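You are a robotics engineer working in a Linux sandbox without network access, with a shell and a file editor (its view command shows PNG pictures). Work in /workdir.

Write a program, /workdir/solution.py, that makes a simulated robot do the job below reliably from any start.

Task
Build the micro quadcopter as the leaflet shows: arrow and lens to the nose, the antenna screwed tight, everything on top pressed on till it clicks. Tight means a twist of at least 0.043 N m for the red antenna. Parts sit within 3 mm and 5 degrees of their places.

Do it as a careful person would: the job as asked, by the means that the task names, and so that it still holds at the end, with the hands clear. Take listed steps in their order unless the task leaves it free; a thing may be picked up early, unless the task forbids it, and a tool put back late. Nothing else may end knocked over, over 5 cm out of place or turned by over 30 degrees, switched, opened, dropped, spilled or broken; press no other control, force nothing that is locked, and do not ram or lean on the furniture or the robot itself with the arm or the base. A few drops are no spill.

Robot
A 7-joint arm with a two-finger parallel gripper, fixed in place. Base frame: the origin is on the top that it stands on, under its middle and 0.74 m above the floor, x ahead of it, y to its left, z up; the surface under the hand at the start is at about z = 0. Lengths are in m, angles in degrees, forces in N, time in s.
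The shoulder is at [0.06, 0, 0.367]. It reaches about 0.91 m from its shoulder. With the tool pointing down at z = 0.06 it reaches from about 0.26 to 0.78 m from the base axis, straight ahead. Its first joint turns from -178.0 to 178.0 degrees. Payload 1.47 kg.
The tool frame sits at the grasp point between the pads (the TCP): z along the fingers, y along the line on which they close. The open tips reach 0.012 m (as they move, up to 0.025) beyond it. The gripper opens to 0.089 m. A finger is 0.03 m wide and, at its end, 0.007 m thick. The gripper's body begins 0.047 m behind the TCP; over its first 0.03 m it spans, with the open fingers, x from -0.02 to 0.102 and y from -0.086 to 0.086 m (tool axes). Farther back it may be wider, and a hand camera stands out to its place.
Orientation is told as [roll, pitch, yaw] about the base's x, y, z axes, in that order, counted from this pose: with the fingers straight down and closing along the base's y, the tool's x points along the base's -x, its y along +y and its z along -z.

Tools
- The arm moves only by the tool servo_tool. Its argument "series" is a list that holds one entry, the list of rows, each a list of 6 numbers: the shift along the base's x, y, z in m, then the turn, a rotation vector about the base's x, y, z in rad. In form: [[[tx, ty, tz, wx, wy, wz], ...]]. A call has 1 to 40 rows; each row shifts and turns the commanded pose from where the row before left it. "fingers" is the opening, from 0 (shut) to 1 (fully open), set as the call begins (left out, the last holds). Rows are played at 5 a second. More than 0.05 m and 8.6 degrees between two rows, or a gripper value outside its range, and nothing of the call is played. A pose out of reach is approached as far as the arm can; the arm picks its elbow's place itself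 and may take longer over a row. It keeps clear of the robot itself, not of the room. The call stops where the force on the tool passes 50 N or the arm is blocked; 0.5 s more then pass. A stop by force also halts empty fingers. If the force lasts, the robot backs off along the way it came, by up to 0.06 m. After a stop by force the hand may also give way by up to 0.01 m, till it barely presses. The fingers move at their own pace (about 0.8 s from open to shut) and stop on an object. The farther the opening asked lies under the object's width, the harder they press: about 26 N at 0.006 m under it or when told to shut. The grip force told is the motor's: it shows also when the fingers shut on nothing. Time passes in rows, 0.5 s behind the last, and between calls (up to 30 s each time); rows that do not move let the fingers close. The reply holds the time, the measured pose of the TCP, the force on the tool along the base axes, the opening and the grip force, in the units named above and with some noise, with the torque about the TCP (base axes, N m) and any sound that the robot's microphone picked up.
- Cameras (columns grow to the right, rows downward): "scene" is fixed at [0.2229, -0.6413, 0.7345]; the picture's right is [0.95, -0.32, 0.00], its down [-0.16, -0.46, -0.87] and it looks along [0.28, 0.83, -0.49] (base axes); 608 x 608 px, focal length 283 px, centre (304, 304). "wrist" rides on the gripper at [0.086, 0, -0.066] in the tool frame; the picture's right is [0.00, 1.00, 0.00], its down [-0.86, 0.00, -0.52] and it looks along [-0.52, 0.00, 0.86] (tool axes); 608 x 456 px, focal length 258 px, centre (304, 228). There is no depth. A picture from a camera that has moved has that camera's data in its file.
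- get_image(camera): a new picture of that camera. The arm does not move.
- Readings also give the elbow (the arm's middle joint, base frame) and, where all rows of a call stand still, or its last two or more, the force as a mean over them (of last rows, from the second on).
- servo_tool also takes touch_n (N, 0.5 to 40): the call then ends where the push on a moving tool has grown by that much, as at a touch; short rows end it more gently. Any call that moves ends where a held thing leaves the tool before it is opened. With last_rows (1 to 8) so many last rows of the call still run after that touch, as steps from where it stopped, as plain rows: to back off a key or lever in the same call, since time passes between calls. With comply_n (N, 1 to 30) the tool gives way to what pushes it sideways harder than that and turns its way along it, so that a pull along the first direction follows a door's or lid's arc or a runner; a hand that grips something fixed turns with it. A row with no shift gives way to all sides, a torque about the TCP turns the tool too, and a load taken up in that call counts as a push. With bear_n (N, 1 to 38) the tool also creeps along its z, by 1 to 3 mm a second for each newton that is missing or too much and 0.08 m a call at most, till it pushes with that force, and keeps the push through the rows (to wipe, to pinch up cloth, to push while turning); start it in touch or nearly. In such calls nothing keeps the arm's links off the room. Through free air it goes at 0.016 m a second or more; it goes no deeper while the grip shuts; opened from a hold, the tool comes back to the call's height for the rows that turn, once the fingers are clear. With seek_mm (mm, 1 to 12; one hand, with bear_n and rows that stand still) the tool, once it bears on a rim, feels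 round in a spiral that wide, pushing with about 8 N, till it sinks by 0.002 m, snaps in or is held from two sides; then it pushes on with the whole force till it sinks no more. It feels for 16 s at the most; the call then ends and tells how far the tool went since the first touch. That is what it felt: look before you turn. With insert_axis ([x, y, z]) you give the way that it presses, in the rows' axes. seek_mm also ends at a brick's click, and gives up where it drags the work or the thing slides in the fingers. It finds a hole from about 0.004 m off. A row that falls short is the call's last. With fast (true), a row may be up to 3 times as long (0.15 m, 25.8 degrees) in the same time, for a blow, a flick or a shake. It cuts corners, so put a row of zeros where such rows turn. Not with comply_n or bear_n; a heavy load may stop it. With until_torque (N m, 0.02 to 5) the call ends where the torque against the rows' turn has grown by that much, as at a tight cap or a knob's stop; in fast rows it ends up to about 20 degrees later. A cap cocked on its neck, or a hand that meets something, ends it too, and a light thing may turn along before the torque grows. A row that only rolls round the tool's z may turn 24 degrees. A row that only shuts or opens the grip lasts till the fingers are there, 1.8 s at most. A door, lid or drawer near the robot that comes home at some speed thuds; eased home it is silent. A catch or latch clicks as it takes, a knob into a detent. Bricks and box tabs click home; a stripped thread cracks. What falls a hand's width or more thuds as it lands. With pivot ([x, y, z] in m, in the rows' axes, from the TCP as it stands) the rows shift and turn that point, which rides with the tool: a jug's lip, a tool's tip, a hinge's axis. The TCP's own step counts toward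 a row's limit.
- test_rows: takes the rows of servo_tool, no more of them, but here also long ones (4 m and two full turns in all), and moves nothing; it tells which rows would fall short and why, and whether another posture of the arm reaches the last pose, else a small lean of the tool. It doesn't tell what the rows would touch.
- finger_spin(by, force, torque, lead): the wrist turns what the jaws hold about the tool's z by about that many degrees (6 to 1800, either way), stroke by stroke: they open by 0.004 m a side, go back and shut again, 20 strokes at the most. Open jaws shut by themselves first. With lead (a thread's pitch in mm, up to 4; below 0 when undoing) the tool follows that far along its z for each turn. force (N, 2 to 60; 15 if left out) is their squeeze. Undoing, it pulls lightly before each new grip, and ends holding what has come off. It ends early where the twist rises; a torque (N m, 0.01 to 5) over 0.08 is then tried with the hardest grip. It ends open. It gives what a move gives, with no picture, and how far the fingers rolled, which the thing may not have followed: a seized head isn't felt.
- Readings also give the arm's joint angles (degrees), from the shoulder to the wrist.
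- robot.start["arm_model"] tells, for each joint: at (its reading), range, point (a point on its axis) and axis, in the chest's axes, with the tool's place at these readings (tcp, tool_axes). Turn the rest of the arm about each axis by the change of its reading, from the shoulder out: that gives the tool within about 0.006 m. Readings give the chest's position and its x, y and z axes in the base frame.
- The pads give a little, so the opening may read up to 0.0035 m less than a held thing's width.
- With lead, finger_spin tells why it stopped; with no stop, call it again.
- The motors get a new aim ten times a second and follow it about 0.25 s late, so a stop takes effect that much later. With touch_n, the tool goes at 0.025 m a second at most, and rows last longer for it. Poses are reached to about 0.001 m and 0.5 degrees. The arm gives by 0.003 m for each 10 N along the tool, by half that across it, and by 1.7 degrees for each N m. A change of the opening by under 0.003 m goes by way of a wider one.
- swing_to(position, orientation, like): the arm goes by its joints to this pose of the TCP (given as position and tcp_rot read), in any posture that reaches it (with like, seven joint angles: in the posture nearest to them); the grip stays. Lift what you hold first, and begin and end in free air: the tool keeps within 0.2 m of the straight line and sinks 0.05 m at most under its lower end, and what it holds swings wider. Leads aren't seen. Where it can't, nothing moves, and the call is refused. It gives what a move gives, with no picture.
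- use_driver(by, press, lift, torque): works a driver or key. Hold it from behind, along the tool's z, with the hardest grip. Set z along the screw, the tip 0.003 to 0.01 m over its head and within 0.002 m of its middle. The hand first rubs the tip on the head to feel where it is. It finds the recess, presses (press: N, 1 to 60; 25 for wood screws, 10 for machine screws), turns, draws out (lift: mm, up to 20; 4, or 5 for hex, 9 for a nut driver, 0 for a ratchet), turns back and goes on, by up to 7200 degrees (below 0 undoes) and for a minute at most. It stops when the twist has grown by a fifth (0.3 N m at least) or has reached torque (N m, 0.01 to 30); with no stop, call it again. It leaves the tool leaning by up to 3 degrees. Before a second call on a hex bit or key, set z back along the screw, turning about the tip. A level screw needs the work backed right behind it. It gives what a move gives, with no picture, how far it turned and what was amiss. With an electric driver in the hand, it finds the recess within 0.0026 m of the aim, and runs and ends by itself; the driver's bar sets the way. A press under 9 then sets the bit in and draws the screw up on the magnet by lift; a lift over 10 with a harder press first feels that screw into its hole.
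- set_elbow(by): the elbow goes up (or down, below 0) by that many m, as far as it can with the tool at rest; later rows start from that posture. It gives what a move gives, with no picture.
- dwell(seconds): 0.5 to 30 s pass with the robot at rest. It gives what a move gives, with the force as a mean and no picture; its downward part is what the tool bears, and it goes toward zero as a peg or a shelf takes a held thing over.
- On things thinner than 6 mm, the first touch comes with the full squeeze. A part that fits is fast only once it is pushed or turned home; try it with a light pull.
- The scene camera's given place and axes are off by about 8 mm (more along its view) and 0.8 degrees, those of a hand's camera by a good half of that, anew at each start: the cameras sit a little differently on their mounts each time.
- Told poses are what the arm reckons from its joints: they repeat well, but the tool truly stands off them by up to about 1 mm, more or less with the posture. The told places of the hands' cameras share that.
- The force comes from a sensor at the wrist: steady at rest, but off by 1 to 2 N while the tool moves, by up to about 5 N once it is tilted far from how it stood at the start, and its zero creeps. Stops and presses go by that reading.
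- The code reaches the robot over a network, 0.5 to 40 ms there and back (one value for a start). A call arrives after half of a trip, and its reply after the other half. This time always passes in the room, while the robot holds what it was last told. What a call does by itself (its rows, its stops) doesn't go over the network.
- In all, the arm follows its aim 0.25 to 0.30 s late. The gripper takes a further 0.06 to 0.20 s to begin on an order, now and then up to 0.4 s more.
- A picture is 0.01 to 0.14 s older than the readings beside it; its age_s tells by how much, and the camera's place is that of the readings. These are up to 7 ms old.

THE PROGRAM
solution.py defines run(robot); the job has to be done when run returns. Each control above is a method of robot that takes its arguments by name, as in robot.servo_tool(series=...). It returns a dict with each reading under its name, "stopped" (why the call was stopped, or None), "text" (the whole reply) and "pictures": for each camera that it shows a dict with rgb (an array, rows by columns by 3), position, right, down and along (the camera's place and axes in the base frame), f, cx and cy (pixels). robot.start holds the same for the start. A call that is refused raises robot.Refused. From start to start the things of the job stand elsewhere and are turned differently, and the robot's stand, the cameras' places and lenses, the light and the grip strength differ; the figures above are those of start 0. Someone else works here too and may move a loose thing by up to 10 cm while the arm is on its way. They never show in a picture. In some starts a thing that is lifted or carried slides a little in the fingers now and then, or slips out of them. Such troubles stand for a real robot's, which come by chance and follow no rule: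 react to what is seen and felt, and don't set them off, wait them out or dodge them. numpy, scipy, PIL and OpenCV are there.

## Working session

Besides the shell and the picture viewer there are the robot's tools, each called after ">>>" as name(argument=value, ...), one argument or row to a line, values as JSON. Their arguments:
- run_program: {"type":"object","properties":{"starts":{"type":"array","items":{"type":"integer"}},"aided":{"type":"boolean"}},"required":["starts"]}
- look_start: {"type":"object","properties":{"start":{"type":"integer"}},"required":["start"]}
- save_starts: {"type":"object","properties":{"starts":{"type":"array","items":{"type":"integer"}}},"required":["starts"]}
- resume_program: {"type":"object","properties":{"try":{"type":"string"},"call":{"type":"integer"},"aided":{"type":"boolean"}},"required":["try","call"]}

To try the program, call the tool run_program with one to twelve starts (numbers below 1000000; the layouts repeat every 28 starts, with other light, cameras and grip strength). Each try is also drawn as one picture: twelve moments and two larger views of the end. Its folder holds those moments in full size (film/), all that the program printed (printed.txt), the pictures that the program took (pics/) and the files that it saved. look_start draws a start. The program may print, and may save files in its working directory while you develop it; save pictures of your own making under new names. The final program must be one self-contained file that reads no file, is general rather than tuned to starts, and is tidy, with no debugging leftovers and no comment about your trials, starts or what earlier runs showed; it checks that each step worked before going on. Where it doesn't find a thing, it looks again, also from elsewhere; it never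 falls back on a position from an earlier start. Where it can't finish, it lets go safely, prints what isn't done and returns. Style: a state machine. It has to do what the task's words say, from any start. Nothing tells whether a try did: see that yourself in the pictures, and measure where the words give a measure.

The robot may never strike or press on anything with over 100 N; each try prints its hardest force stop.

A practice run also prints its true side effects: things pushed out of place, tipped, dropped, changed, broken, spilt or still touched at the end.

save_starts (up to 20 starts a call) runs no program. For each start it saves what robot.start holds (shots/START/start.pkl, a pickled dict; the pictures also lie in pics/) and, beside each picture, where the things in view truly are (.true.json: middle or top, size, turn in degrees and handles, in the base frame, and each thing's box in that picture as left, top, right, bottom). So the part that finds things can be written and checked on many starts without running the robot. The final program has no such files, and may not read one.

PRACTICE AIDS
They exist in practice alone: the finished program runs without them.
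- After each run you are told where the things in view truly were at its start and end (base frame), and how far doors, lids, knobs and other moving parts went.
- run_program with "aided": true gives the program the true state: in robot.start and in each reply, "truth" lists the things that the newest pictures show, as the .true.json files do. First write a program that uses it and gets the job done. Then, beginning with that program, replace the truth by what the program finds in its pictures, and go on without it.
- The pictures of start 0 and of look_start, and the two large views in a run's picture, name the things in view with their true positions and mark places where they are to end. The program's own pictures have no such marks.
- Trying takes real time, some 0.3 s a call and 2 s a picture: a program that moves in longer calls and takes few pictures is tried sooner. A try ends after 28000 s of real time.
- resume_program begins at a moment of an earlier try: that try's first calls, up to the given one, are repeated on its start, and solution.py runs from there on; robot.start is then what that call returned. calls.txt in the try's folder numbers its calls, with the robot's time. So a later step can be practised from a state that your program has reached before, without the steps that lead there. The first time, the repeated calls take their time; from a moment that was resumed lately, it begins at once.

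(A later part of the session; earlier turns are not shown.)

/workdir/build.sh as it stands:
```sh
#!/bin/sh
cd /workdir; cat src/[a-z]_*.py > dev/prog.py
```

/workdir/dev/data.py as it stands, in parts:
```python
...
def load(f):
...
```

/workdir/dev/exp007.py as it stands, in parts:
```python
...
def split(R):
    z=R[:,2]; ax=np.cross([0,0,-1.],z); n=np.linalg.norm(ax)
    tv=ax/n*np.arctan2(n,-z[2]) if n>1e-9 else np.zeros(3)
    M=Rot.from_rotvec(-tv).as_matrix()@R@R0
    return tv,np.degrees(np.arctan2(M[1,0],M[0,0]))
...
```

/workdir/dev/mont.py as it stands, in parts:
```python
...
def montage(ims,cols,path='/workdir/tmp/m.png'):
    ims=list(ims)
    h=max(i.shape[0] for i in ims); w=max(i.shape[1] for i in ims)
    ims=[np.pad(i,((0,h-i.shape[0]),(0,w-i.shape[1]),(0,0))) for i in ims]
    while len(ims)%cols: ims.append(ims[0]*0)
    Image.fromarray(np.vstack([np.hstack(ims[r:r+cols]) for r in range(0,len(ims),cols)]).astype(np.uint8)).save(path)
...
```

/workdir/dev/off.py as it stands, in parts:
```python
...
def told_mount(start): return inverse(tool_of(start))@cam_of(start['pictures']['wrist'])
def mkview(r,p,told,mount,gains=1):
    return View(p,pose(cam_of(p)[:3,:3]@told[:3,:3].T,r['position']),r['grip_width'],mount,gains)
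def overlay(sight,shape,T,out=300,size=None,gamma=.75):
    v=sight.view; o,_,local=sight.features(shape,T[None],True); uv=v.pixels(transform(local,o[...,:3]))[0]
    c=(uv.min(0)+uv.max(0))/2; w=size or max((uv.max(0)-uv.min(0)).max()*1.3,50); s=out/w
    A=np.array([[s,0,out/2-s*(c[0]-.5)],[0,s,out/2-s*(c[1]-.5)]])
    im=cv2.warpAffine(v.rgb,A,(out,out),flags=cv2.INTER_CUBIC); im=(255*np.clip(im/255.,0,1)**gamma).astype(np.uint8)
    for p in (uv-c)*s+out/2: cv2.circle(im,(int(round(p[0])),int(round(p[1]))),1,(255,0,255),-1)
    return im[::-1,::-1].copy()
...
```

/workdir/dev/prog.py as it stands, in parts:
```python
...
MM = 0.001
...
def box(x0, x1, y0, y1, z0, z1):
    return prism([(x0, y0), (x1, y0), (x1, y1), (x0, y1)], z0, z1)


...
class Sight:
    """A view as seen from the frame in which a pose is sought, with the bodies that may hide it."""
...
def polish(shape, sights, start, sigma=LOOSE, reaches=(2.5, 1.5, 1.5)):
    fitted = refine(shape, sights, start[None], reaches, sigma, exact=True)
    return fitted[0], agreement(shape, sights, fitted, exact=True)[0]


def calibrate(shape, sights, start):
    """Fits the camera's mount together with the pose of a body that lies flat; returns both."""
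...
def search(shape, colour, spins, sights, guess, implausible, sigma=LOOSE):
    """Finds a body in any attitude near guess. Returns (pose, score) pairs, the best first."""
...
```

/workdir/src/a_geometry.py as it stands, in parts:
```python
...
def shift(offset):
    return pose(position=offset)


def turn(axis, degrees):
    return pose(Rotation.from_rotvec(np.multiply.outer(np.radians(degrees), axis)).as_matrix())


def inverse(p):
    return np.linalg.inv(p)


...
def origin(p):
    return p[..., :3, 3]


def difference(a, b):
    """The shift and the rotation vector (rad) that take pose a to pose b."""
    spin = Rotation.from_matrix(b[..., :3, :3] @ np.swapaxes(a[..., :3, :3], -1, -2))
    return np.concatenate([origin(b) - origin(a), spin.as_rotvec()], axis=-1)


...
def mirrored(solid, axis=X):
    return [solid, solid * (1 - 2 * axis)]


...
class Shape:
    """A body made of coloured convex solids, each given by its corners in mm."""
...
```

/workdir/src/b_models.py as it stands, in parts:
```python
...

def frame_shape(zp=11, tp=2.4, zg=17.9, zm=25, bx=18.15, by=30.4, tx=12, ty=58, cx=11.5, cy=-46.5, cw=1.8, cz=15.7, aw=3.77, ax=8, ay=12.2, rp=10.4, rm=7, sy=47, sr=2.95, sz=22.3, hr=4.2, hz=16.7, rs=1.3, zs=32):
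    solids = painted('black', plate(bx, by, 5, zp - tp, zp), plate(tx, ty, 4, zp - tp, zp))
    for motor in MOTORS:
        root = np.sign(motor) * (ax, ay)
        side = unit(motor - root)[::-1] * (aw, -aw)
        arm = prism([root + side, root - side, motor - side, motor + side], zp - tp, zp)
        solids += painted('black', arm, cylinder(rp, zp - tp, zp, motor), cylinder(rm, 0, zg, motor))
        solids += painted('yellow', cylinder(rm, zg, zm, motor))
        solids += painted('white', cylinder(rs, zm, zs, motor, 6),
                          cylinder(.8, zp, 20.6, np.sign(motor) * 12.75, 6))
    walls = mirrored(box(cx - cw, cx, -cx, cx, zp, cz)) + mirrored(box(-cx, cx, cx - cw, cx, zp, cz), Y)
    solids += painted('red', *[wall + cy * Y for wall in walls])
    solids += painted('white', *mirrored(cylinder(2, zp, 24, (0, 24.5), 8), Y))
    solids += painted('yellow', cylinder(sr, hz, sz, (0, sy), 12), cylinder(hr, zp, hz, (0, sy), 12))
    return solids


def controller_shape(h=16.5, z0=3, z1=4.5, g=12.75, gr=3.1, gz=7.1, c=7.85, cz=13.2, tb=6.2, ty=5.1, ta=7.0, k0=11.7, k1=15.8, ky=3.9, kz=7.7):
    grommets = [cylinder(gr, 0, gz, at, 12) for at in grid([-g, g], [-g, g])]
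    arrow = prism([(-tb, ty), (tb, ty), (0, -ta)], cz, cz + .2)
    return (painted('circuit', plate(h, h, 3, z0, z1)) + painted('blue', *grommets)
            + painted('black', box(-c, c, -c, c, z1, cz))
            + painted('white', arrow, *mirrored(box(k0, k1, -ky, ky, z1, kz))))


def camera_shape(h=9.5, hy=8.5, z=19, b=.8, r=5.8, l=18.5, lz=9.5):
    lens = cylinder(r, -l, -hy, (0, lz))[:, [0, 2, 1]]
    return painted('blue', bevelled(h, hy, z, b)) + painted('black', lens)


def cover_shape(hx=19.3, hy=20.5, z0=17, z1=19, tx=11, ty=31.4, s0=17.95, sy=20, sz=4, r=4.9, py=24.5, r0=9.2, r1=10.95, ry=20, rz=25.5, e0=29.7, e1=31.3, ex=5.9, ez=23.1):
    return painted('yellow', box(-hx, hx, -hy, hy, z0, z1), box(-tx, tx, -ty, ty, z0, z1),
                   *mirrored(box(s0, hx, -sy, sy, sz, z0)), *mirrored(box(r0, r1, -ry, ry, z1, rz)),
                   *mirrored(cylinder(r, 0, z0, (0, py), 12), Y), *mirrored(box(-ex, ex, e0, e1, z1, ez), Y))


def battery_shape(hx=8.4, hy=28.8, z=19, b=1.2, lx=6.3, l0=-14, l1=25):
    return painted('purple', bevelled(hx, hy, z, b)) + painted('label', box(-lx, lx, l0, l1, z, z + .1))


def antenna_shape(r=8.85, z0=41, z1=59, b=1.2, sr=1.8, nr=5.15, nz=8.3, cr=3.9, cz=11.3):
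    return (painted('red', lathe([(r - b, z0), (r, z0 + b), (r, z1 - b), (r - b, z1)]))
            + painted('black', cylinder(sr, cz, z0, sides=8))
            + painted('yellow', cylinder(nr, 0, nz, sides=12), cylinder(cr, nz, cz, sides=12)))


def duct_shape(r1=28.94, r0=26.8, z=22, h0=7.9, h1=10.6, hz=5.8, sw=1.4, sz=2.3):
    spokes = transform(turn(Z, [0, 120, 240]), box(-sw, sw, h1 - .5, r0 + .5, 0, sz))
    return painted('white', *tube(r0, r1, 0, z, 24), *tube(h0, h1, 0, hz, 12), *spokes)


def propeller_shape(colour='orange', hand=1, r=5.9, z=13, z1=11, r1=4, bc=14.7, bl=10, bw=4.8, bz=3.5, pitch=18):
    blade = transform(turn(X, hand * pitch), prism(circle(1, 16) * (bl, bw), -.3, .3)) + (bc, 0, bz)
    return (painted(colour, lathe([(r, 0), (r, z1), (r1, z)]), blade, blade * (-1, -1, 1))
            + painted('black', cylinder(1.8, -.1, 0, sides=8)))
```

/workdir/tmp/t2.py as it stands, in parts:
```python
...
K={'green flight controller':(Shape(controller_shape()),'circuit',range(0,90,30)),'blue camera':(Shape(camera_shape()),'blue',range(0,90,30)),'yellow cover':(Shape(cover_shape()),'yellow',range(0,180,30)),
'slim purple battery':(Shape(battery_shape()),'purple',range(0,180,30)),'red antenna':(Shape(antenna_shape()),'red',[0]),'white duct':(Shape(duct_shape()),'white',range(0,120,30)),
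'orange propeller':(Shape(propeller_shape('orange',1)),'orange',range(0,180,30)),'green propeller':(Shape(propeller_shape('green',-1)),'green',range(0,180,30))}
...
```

View /workdir/tmp/m.png

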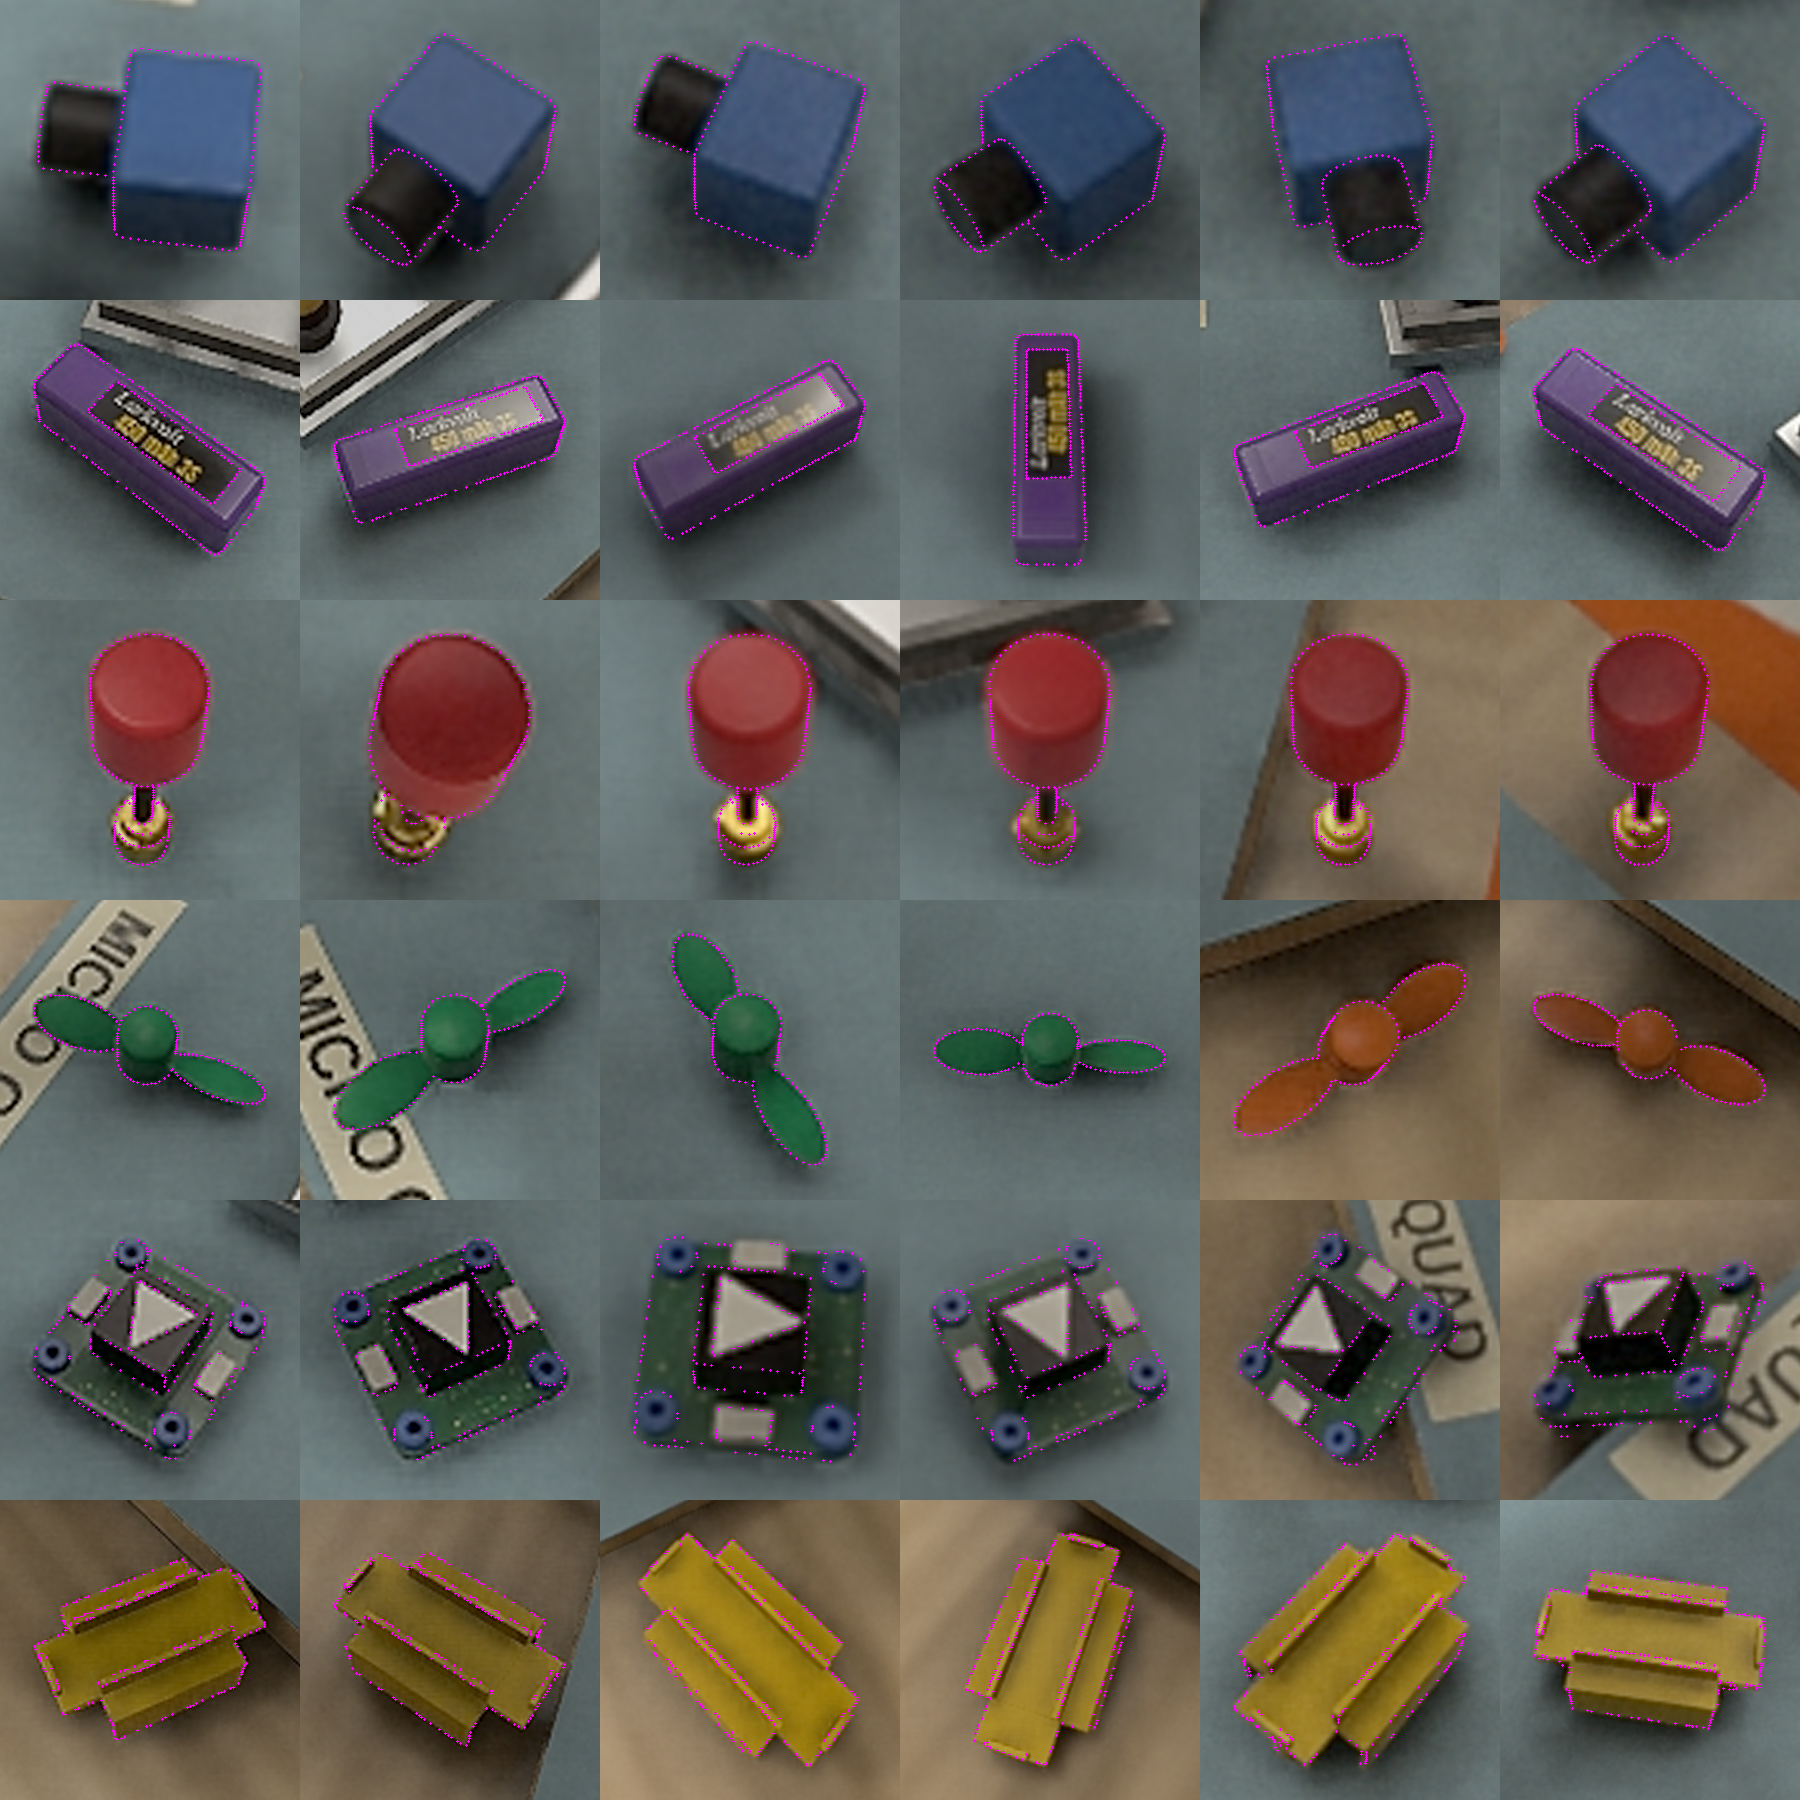

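```bash
cd /workdir; python - <<'E'
import re
s=open('src/b_models.py').read()
def setp(fn,txt):
    global s
    m=re.search(r'def %s\((.*)\):'%fn,s); a=m.group(1)
    for kv in txt.split(', '):
        k,v=kv.split('='); a,n=re.subn(r'\b%s=[-\d.]+'%k,'%s=%g'%(k,round(float(v),1)),a); assert n==1,k
    s=s.replace(m.group(1),a)
setp('camera_shape','h=9.3, hy=8.3, z=19.2, b=0.74, r=5.42, l=18.18, lz=12.3')
setp('controller_shape','h=16.33, z0=3, z1=5.0, g=12.8, gr=3.04, gz=7.3, c=7.87, cz=13.6, tb=6.51, ty=5.34, ta=7.45, k0=11.63, k1=15.81, ky=3.79, kz=7.9')
setp('battery_shape','hx=8.29, hy=28.6, z=19.2, b=1.3, lx=5.4, l0=-13.01, l1=22.80')
setp('antenna_shape','r=8.7, z0=41.13, z1=59.2, b=0.92, sr=1.61, nr=4.98, nz=8.5, cr=3.56, cz=11.01')
setp('cover_shape','hx=19.19, hy=20.49, z0=17.76, z1=19.50, tx=10.90, ty=31.35, s0=17.77, sy=19.82, sz=4.08, r=4.44, py=24.62, r0=9.16, r1=10.89, ry=19.97, rz=25.2, e0=29.76, e1=31.37, ex=5.70, ez=23.21')
setp('propeller_shape','r=5.71, z=12.5, z1=11.18, r1=3.85, bc=14.98, bl=9.58, bw=4.81, bz=3.57, pitch=23')
setp('duct_shape','r1=29.0, r0=26.8, z=21.8, h0=7.79, h1=10.64, hz=5.81, sw=1.27, sz=2.43')
setp('frame_shape','zp=11.1, tp=2.46, zg=17.4, zm=25.3, bx=17.94, by=30.38, tx=11.88, ty=57.99, cx=10.94, cy=-46.65, cw=1.22, cz=15.87, aw=3.73, rp=10.27, rm=6.7, sy=47.0, sr=2.98, sz=22.13, hr=3.9, hz=17.5, rs=1.2, zs=32.2')
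s=s.replace("cx=10.9,","cx=10.9, cl=10.3,").replace("mirrored(box(cx - cw, cx, -cx, cx, zp, cz)) + mirrored(box(-cx, cx, cx - cw, cx, zp, cz), Y)","mirrored(box(cx - cw, cx, -cl, cl, zp, cz)) + mirrored(box(-cx, cx, cl - cw, cl, zp, cz), Y)")
open('src/b_models.py','w').write(s)
E
./build.sh; python tmp/t1.py | cut -c1-150 >/dev/null; python tmp/t3.py frame ax ay zp zm &
python tmp/t2.py > tmp/o.txt; wait; grep -E "BAD|battery|camera" tmp/o.txt | awk '{printf "%s%s", $0, (NR%2?"   |  ":"\n")}' | tr -s ' '
cat > tmp/t4.py <<'E'
import sys; sys.path.insert(0,'/workdir/dev'); sys.path.insert(0,'/workdir/tmp')
from off import *
from t2 import K
start=pickle.load(open('shots/0/start.pkl','rb')); told=told_mount(start)
L=pickle.load(open('runs/007_start0/log.pkl','rb')); L5=pickle.load(open('runs/005_start0/log.pkl','rb'))
FR=Shape(frame_shape()); S=[Sight(mkview(r,im['pictures']['wrist'],told,told)) for _,r,im in L5]
B,m=calibrate(FR,S,shift([.375,.28,.026])); print(origin(B),difference(told,m)*1000)
seats={'green flight controller':(0,0,11),'blue camera':(0,-46.6,11),'yellow cover':(0,0,11),'slim purple battery':(0,0,30.5),'red antenna':(0,47,16),'white duct':(50,-42,11)}
ims=[]; placed=[]
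for i in range(6):
    name=L[4*i][0][:-4]; sh=K[name][0]; V=[mkview(r,im['pictures']['wrist'],told,m) for _,r,im in L[4*i:4*i+4]]
    seat=shift(np.array(seats[name])*MM)@turn(Z,180 if i in(3,5) else 0)
    hid=[(s,B@t) for s,t in placed]
    Bh,sb=polish(FR,[Sight(V[1],hiding=hid)],B,(.001,.001,.001,.003,.003,.01))
    # held
    G=inverse(V[2].tool)@B@seat@(shift([0,0,.004]) if i==4 else np.eye(4))
    Gh,sg=polish(sh,[Sight(V[1],True)],G,(.003,.001,.003,.02,.1,.02 if i!=5 else 1),(5,3,2,1.5)); d=difference(G,Gh)
    Gi,sg2=polish(sh,[Sight(V[2],True)],G,(.003,.001,.003,.02,.1,.02 if i!=5 else 1),(5,3,2,1.5)); d2=difference(G,Gi)
    hid.append((sh,B@seat))
    Ba,sa=polish(FR,[Sight(V[3],hiding=hid)],B,(.001,.001,.001,.003,.003,.01))
    T,s=polish(sh,[Sight(V[3],hiding=hid[:-1]+[(FR,Ba)])],Ba@seat,(.003,.003,1e-4,.001,.001,.1),(4,3,2,1.5))
    print(name,'frame@hover',difference(B,Bh)*1000,round(sb,2),'\n  held',d[:3]*1000,np.degrees(d[3:]),round(sg,2),'in',d2[:3]*1000,np.degrees(d2[3:]),'\n  seated',origin(inverse(Ba)@T)*1000,round(s,2),'frame',difference(B,Ba)*1000,round(sa,2))
    ims+=[overlay(Sight(V[1],True),sh,Gh),overlay(Sight(V[3]),sh,T)]; placed.append((sh,seat))
montage(ims,6)
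E
python tmp/t4.py
```

```text
frame_shape 9 mad 0.241 zp=11.10, tp=2.41, zg=17.31, zm=25.30, bx=17.96, by=30.34, tx=11.88, ty=57.98, cx=11.17, cl=10.23, cy=-46.23, cw=1.18, cz=15.80, aw=3.73, ax=8.00, ay=12.20, rp=10.29, rm=6.68, sy=47.21, sr=3.09, sz=21.85, hr=3.47, hz=17.99, rs=1.09, zs=32.42
21 battery [-0. -1.1 0.2] tilt 0/1 yaw 0 [0.78 0.7 0.7 ] 1.2s | 21 e camera [-1.2 -0.4 -1.2] tilt 179/174 yaw 0 [0.73 0.67 0.66] 0.5s BAD
t1 e camera [-1. 0.1 -0.3] tilt 0/1 yaw 0 [0.74 0.66 0.66] 0.3s | t1 battery [-0.3 -0.5 -0.8] tilt 0/0 yaw 0 [0.7 0.63 0.62] 0.4s 
10 e camera [ 0.5 0.1 -0.4] tilt 0/2 yaw 0 [0.77 0.71 0.68] 0.1s | 10 battery [-0.5 -0.8 1.1] tilt 90/173 yaw 0 [0.73 0.73 0.72] 0.2s BAD
17 e camera [-1.3 -1.1 0.2] tilt 0/1 yaw 0 [0.73 0.63 0.62] 0.2s | 17 battery [-1.4 0.1 -1.5] tilt 90/90 yaw 136 [0.72 0.69 0.66] 0.2s 
19 battery [ 0.1 -0.1 0.1] tilt 0/0 yaw 0 [0.81 0.75 0.74] 0.2s | 19 e camera [-0. 0.3 0.3] tilt 0/6 yaw 0 [0.68 0.6 0.58] 0.2s BAD
t2 e camera [ 0. -1.6 -1.1] tilt 0/0 yaw 0 [0.81 0.73 0.72] 0.2s | t2 battery [ 0.2 -2. -0.6] tilt 0/0 yaw 0 [0.76 0.67 0.65] 0.2s 
t2 ropeller [-0.2 -2. -1.8] tilt 0/1 yaw 0 [0.84 0.83 0.58] 0.2s BAD | t2 ropeller [ 0. -1.4 -2.2] tilt 0/1 yaw -179 [0.76 0.76 0.76] 0.2s BAD
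25 e camera [-0.8 0.4 -0.4] tilt 0/0 yaw 0 [0.84 0.76 0.71] 0.2s | 25 battery [ 0.7 0.3 -0.2] tilt 0/1 yaw 0 [0.63 0.6 0.6 ] 0.2s 
27 ropeller [2.9 0.3 3.1] tilt 90/92 yaw 8 [0.41 0.4 0.37] 0.2s BAD | 27 battery [-0.3 -0.1 1. ] tilt 0/1 yaw 0 [0.67 0.65 0.65] 0.2s 
27 e camera [-1.6 0.3 -0.7] tilt 0/5 yaw 0 [0.66 0.56 0.56] 0.2s BAD | t4 battery [-0. -1. -0.1] tilt 180/178 yaw 179 [0.64 0.64 0.61] 0.2s 
t4 e camera [ 0.4 -1.1 0.1] tilt 0/0 yaw 0 [0.82 0.76 0.72] 0.2s | Traceback (most recent call last):
  File "/workdir/tmp/t4.py", line 6, in <module>
    FR=Shape(frame_shape()); S=[Sight(mkview(r,im['pictures']['wrist'],told,told)) for _,r,im in L5]
                                                                                       ^^^^^^
ValueError: not enough values to unpack (expected 3, got 2)
```

View /workdir/tmp/m.png

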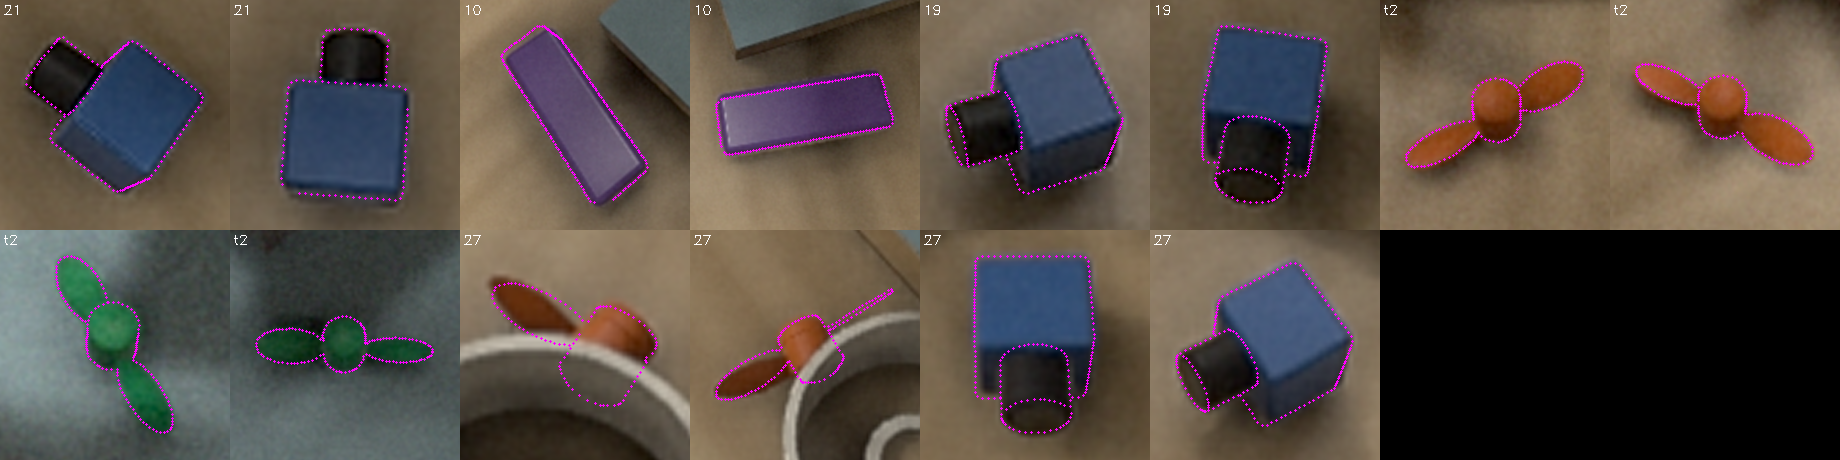

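```bash
cd /workdir && ls . src dev tmp runs && cat build.sh && cat src/a_geometry.py
```

```text
.:
build.sh
dev
pics
runs
shots
solution.py
src
start0
tmp

dev:
base.py
data.py
exp007.py
fitmodel.py
geo.py
mont.py
off.py
parfit.py
prog.py
shapes.py

runs:
003_start5
004_start0
005_start0
006_start0
007_start0
008_start17
008_start2
008_start21
008_start25
009_start1
009_start10
009_start17
009_start19
009_start2
009_start25
009_start27
009_start4

src:
a_geometry.py
b_models.py
c_vision.py
d_search.py

tmp:
board.py
cal.pkl
col.py
f1.py
f2.py
f3.py
f4.py
fits.pkl
m.png
m2.png
mnt.py
mount0.pkl
o.txt
p_antenna.png
p_battery.png
p_camera.png
p_controller.png
p_cover.png
p_duct.png
p_frame.png
p_propeller.png
reach.py
t1.py
t2.py
t3.py
t4.py
tab.py
tab2.py
v7.py
v8.py
v9.py
#!/bin/sh
cd /workdir; cat src/[a-z]_*.py > dev/prog.py
"""Builds the micro quadcopter.

The wrist camera finds the frame and the parts by fitting solid models to its pictures. A planner
picks grips that clear the surroundings, and sets a part down to grip it anew where no single grip
takes it to its seat. A state machine takes the parts in the leaflet's order and checks every step.

Poses are 4x4 matrices. Lengths are in m and angles in degrees; only the models are drawn in mm.
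"""
from dataclasses import dataclass, field
from functools import cached_property, lru_cache

import cv2
import numpy as np
from scipy.spatial import ConvexHull
from scipy.spatial.transform import Rotation

cv2.setNumThreads(1)


# ---------------------------------------------------------------------------------------- geometry

MM = 0.001
X, Y, Z = np.eye(3)
norm = np.linalg.norm


def unit(v):
    v = np.asarray(v, float)
    return v / np.maximum(norm(v, axis=-1, keepdims=True), 1e-12)


def pose(rotation=np.eye(3), position=(0, 0, 0)):
    rotation, position = np.asarray(rotation), np.asarray(position)
    result = np.zeros(np.broadcast_shapes(rotation.shape[:-2], position.shape[:-1]) + (4, 4))
    result[..., :3, :3], result[..., :3, 3], result[..., 3, 3] = rotation, position, 1
    return result


def shift(offset):
    return pose(position=offset)


def turn(axis, degrees):
    return pose(Rotation.from_rotvec(np.multiply.outer(np.radians(degrees), axis)).as_matrix())


def inverse(p):
    return np.linalg.inv(p)


def transform(p, points):
    return np.asarray(points) @ np.swapaxes(p[..., :3, :3], -1, -2) + p[..., None, :3, 3]


def origin(p):
    return p[..., :3, 3]


def difference(a, b):
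    """The shift and the rotation vector (rad) that take pose a to pose b."""
    spin = Rotation.from_matrix(b[..., :3, :3] @ np.swapaxes(a[..., :3, :3], -1, -2))
    return np.concatenate([origin(b) - origin(a), spin.as_rotvec()], axis=-1)


def advance(p, step):
    """Undoes difference()."""
    spin = Rotation.from_rotvec(step[..., 3:]).as_matrix()
    return pose(spin @ p[..., :3, :3], origin(p) + step[..., :3])


def apart(a, b):
    step = difference(a, b)
    return norm(step[..., :3], axis=-1), np.degrees(norm(step[..., 3:], axis=-1))


def angle_between(a, b):
    return np.degrees(np.arccos(np.clip((unit(a) * unit(b)).sum(-1), -1, 1)))


def align(a, b):
    """The smallest rotation that takes direction a to direction b."""
    axis = np.cross(a, b)
    if norm(axis) < 1e-9:
        axis = np.cross(a, [0.6, 0.8, 0] if abs(a[2]) > 0.5 else Z)
    return turn(unit(axis), angle_between(a, b))


def directions(count):
    """Unit vectors spread evenly over the sphere."""
    k = np.arange(count)
    height = 1 - (2 * k + 1) / count
    ring, around = np.sqrt(1 - height ** 2), k * np.pi * (3 - np.sqrt(5))
    return np.c_[ring * np.cos(around), ring * np.sin(around), height]


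def grid(*axes):
    return np.stack(np.meshgrid(*axes, indexing='ij'), -1).reshape(-1, len(axes))


def ramp(value, low, high):
    return np.clip((value - low) / (high - low), 0, 1)


def box_distance(points, low, high):
    """Signed distance from points to an axis-parallel box."""
    beyond = np.maximum(np.asarray(low) - points, points - np.asarray(high))
    return norm(np.maximum(beyond, 0), axis=-1) + np.minimum(beyond.max(-1), 0)


# ----------------------------------------------------------------------------------------- colours

CHROMA = {'yellow': (.54, .54), 'orange': (.69, .24), 'red': (.69, 0), 'purple': (0, -.35),
          'blue': (-.36, -.29), 'green': (-.44, .34), 'circuit': (-.13, .19), 'white': (.05, .04),
          'board': (-.14, 0), 'wood': (.29, .19)}
COLOURS = [*CHROMA, 'black', 'label']
NOTHING = -1


@lru_cache
def colour_table():
    """For each colour and each coarse RGB value, how far that value is of this colour (0 to 1)."""
    rgb = grid(*[np.arange(2, 256, 4, dtype=np.float32)] * 3)
    red, green, blue = rgb.T
    level = rgb.max(1)
    chroma = np.c_[red - (green + blue) / 2, .866 * (green - blue)] / (level[:, None] + 10)
    table = []
    for name, own in CHROMA.items():
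        share = np.ones(len(rgb))
        for rival, other in CHROMA.items():
            if rival != name and (name, rival) not in (('green', 'circuit'), ('blue', 'board')):
                way = np.subtract(own, other)
                share = np.minimum(share, (chroma - other) @ way / (way @ way))
        if name == 'blue':
            share = np.minimum(share, -chroma[:, 1] / .26)
        table.append(ramp(share, .1, .7) * (ramp(level, 35, 65) if name == 'white' else 1))
    return np.array(table + [ramp(level, 85, 50), ramp(chroma[:, 1], -.13, -.04)], np.float32)


def likeness(rgb, colour):
    index = np.clip(rgb, 0, 255).astype(np.int32) >> 2
    return colour_table()[colour, (index[..., 0] << 12) + (index[..., 1] << 6) + index[..., 2]]


# ------------------------------------------------------------------------------------------ solids

def prism(outline, z0, z1):
    return np.array([(x, y, z) for z in (z0, z1) for x, y in outline], float)


def box(x0, x1, y0, y1, z0, z1):
    return prism([(x0, y0), (x1, y0), (x1, y1), (x0, y1)], z0, z1)


def circle(radius, sides):
    around = np.arange(sides) * 2 * np.pi / sides
    return np.c_[np.cos(around), np.sin(around)] * radius * 2 / (1 + np.cos(np.pi / sides))


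def lathe(profile, at=(0, 0), sides=16):
    return np.array([(x, y, z) for radius, z in profile for x, y in circle(radius, sides) + at])


def cylinder(radius, z0, z1, at=(0, 0), sides=16):
    return lathe([(radius, z0), (radius, z1)], at, sides)


def tube(inner, outer, z0, z1, sides):
    a, b = circle(inner, sides), circle(outer, sides)
    return [prism([a[k - 1], a[k], b[k - 1], b[k]], z0, z1) for k in range(sides)]


def plate(half_x, half_y, corner, z0, z1):
    centres = grid([corner - half_x, half_x - corner], [corner - half_y, half_y - corner])
    return prism([c + p for c in centres for p in circle(corner, 12)], z0, z1)


def bevelled(half_x, half_y, height, bevel):
    return np.vstack([box(i - half_x, half_x - i, j - half_y, half_y - j, k, height - k)
                      for i, j, k in bevel * (1 - np.eye(3))])


def mirrored(solid, axis=X):
    return [solid, solid * (1 - 2 * axis)]


def painted(colour, *solids):
    return [(colour, solid) for solid in solids]


class Shape:
    """A body made of coloured convex solids, each given by its corners in mm."""
    SIGHTS = directions(150)
    SKETCH = 64

    def __init__(self, solids):
        self.colours = np.array([COLOURS.index(colour) for colour, _ in solids] + [NOTHING])
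        self.hulls = [ConvexHull(corners * MM) for _, corners in solids]
        self.corners = np.vstack([hull.points[hull.vertices] for hull in self.hulls])
        self.middle = (self.corners.min(0) + self.corners.max(0)) / 2
        self.radius = norm(self.corners - self.middle, axis=1).max()
        faces = [hull.equations[np.unique(hull.equations.round(6), axis=0, return_index=True)[1]]
                 for hull in self.hulls]
        self.planes = np.vstack(faces).astype(np.float32)
        self.first_plane = np.cumsum([0] + [len(f) for f in faces[:-1]])
        self.sketches = {}

    def distance(self, points):
        """A lower bound of each point's distance from the body, below zero inside it."""
        heights = self.planes[:, :3] @ points.T.astype(np.float32) + self.planes[:, 3:]
        return np.maximum.reduceat(heights, self.first_plane).min(0)

    def cast(self, eye, rays):
        """The solid that each ray meets first (-1 for none), and after how many ray lengths."""
        slope = rays.astype(np.float32) @ self.planes[:, :3].T
        height = (self.planes[:, :3] @ eye + self.planes[:, 3]).astype(np.float32)
        reach = -height / np.where(slope == 0, 1e-12, slope)
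        enter = np.maximum.reduceat(np.where(slope < 0, reach, -1), self.first_plane, axis=1)
        leave = np.minimum.reduceat(np.where(slope < 0, np.inf, reach), self.first_plane, axis=1)
        enter = np.where((enter < leave) & (enter > 0), enter, np.inf)
        depth = enter.min(1)
        return np.where(np.isfinite(depth), enter.argmin(1), -1), depth

    @cached_property
    def edges(self):
        """Points along all edges, shuffled: place, direction, both face normals and the solid."""
        rows, chance = [], np.random.default_rng(0)
        for index, hull in enumerate(self.hulls):
            face, corner = np.nonzero(hull.neighbors > np.arange(len(hull.simplices))[:, None])
            a, b = (hull.points[hull.simplices[face, (corner + k) % 3]] for k in (1, 2))
            left, right = hull.equations[face, :3], hull.equations[hull.neighbors[face, corner], :3]
            count = (norm(b - a, axis=1) / MM + chance.random(len(a))).astype(int)
            count[(left * right).sum(1) > .9999] = 0
            k = np.repeat(np.arange(len(a)), count)
            along = (np.arange(len(k)) - (np.cumsum(count) - count)[k] + .5) / count[k]
            rows.append(np.c_[a[k] + along[:, None] * (b - a)[k], unit(b - a)[k], left[k], right[k],
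                              np.full(len(k), index)])
        rows = chance.permutation(np.vstack(rows))
        return (*np.split(rows[:, :12], 4, axis=1), rows[:, 12].astype(int))

    @cached_property
    def surface(self):
        """Points on the outer faces, shuffled: place, normal and the solid."""
        rows, chance = [], np.random.default_rng(0)
        for index, hull in enumerate(self.hulls):
            a, b, c = np.swapaxes(hull.points[hull.simplices], 0, 1)
            area = norm(np.cross(b - a, c - a), axis=1)
            k = chance.choice(len(a), int(hull.area / (1.5 * MM) ** 2) + 1, p=area / area.sum())
            u, v = np.sort(chance.random((2, len(k), 1)), axis=0)
            rows.append(np.c_[a[k] * u + b[k] * (v - u) + c[k] * (1 - v), hull.equations[k, :3],
                              np.full(len(k), index)])
        rows = chance.permutation(np.vstack(rows))
        rows = rows[self.distance(rows[:, :3] + rows[:, 3:6] * .05 * MM) > 0]
        return rows[:, :3], rows[:, 3:6], rows[:, 6].astype(int)

    @cached_property
    def cloud(self):
        """Points that cover the body about 2.5 mm apart, to test it against other bodies."""
        points = np.vstack([self.corners, self.edges[0], self.surface[0]])
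        return points[np.unique((points / (2.5 * MM)).round(), axis=0, return_index=True)[1]]

    def balanced(self, solids, count):
        """Picks among points on the given solids so that small patches of colour are not lost."""
        colours = self.colours[solids]
        rank = np.zeros(len(colours))
        for colour in np.unique(colours):
            total = (colours == colour).sum()
            rank[colours == colour] = np.arange(total) / np.sqrt(total)
        return np.argsort(rank)[:count]

    def outline(self, eye, count):
        """Edges seen from eye. A row: place, normal across the sight, colours inside and outside."""
        place, direction, left, right, solid = self.edges
        rays = place - eye
        facing = ((left * rays).sum(1) < 0).astype(int) + ((right * rays).sum(1) < 0)
        crease = (facing == 2) & ((left * right).sum(1) < .3)
        k = np.nonzero(((facing == 1) | crease) & (abs((direction * unit(rays)).sum(1)) < .95))[0]
        k = k[self.balanced(solid[k], 3 * count)]
        normal = unit(np.cross(direction[k], rays[k]))
        normal *= np.where((normal * (left[k] + right[k])).sum(1) < 0, -1, 1)[:, None]
        probes = rays[k] + np.multiply.outer([-.15 * MM, -.7 * MM, .7 * MM], normal)
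        hit, depth = (a.reshape(3, -1) for a in self.cast(eye, probes.reshape(-1, 3)))
        inside, outside = self.colours[solid[k]], self.colours[hit[2]]
        stepped = (depth[2] - 1) * norm(rays[k], axis=1) > 3 * MM
        shown = np.where(crease[k], hit[2] == solid[k], (inside != outside) | stepped)
        shown &= (hit[0] == solid[k]) & (self.colours[hit[1]] == inside)
        return np.c_[place[k], normal, inside, outside][shown][:count]

    def patches(self, eye, count):
        """Surface seen from eye. A row: place and colour."""
        place, normal, solid = self.surface
        k = np.nonzero((normal * unit(eye - place)).sum(1) > np.modf(place.sum(1) * 1e5)[0] ** 2)[0]
        k = k[self.balanced(solid[k], 2 * count)]
        k = k[self.cast(eye, place[k] - eye)[0] == solid[k]][:count]
        return np.c_[place[k], self.colours[solid[k]]]

    def sketch(self, eyes):
        """Outlines and patches for many eyes at once, from the nearest of a fixed set of sights."""
        nearest = ((eyes - self.middle) @ self.SIGHTS.T).argmax(1)
        for k in set(nearest) - set(self.sketches):
            eye = self.middle + .18 * self.SIGHTS[k]
            self.sketches[k] = [np.resize(rows, (self.SKETCH, rows.shape[1])).astype(np.float32)
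                                for rows in (self.outline(eye, self.SKETCH), self.patches(eye, self.SKETCH))]
        return [np.array(rows) for rows in zip(*[self.sketches[k] for k in nearest])]
```

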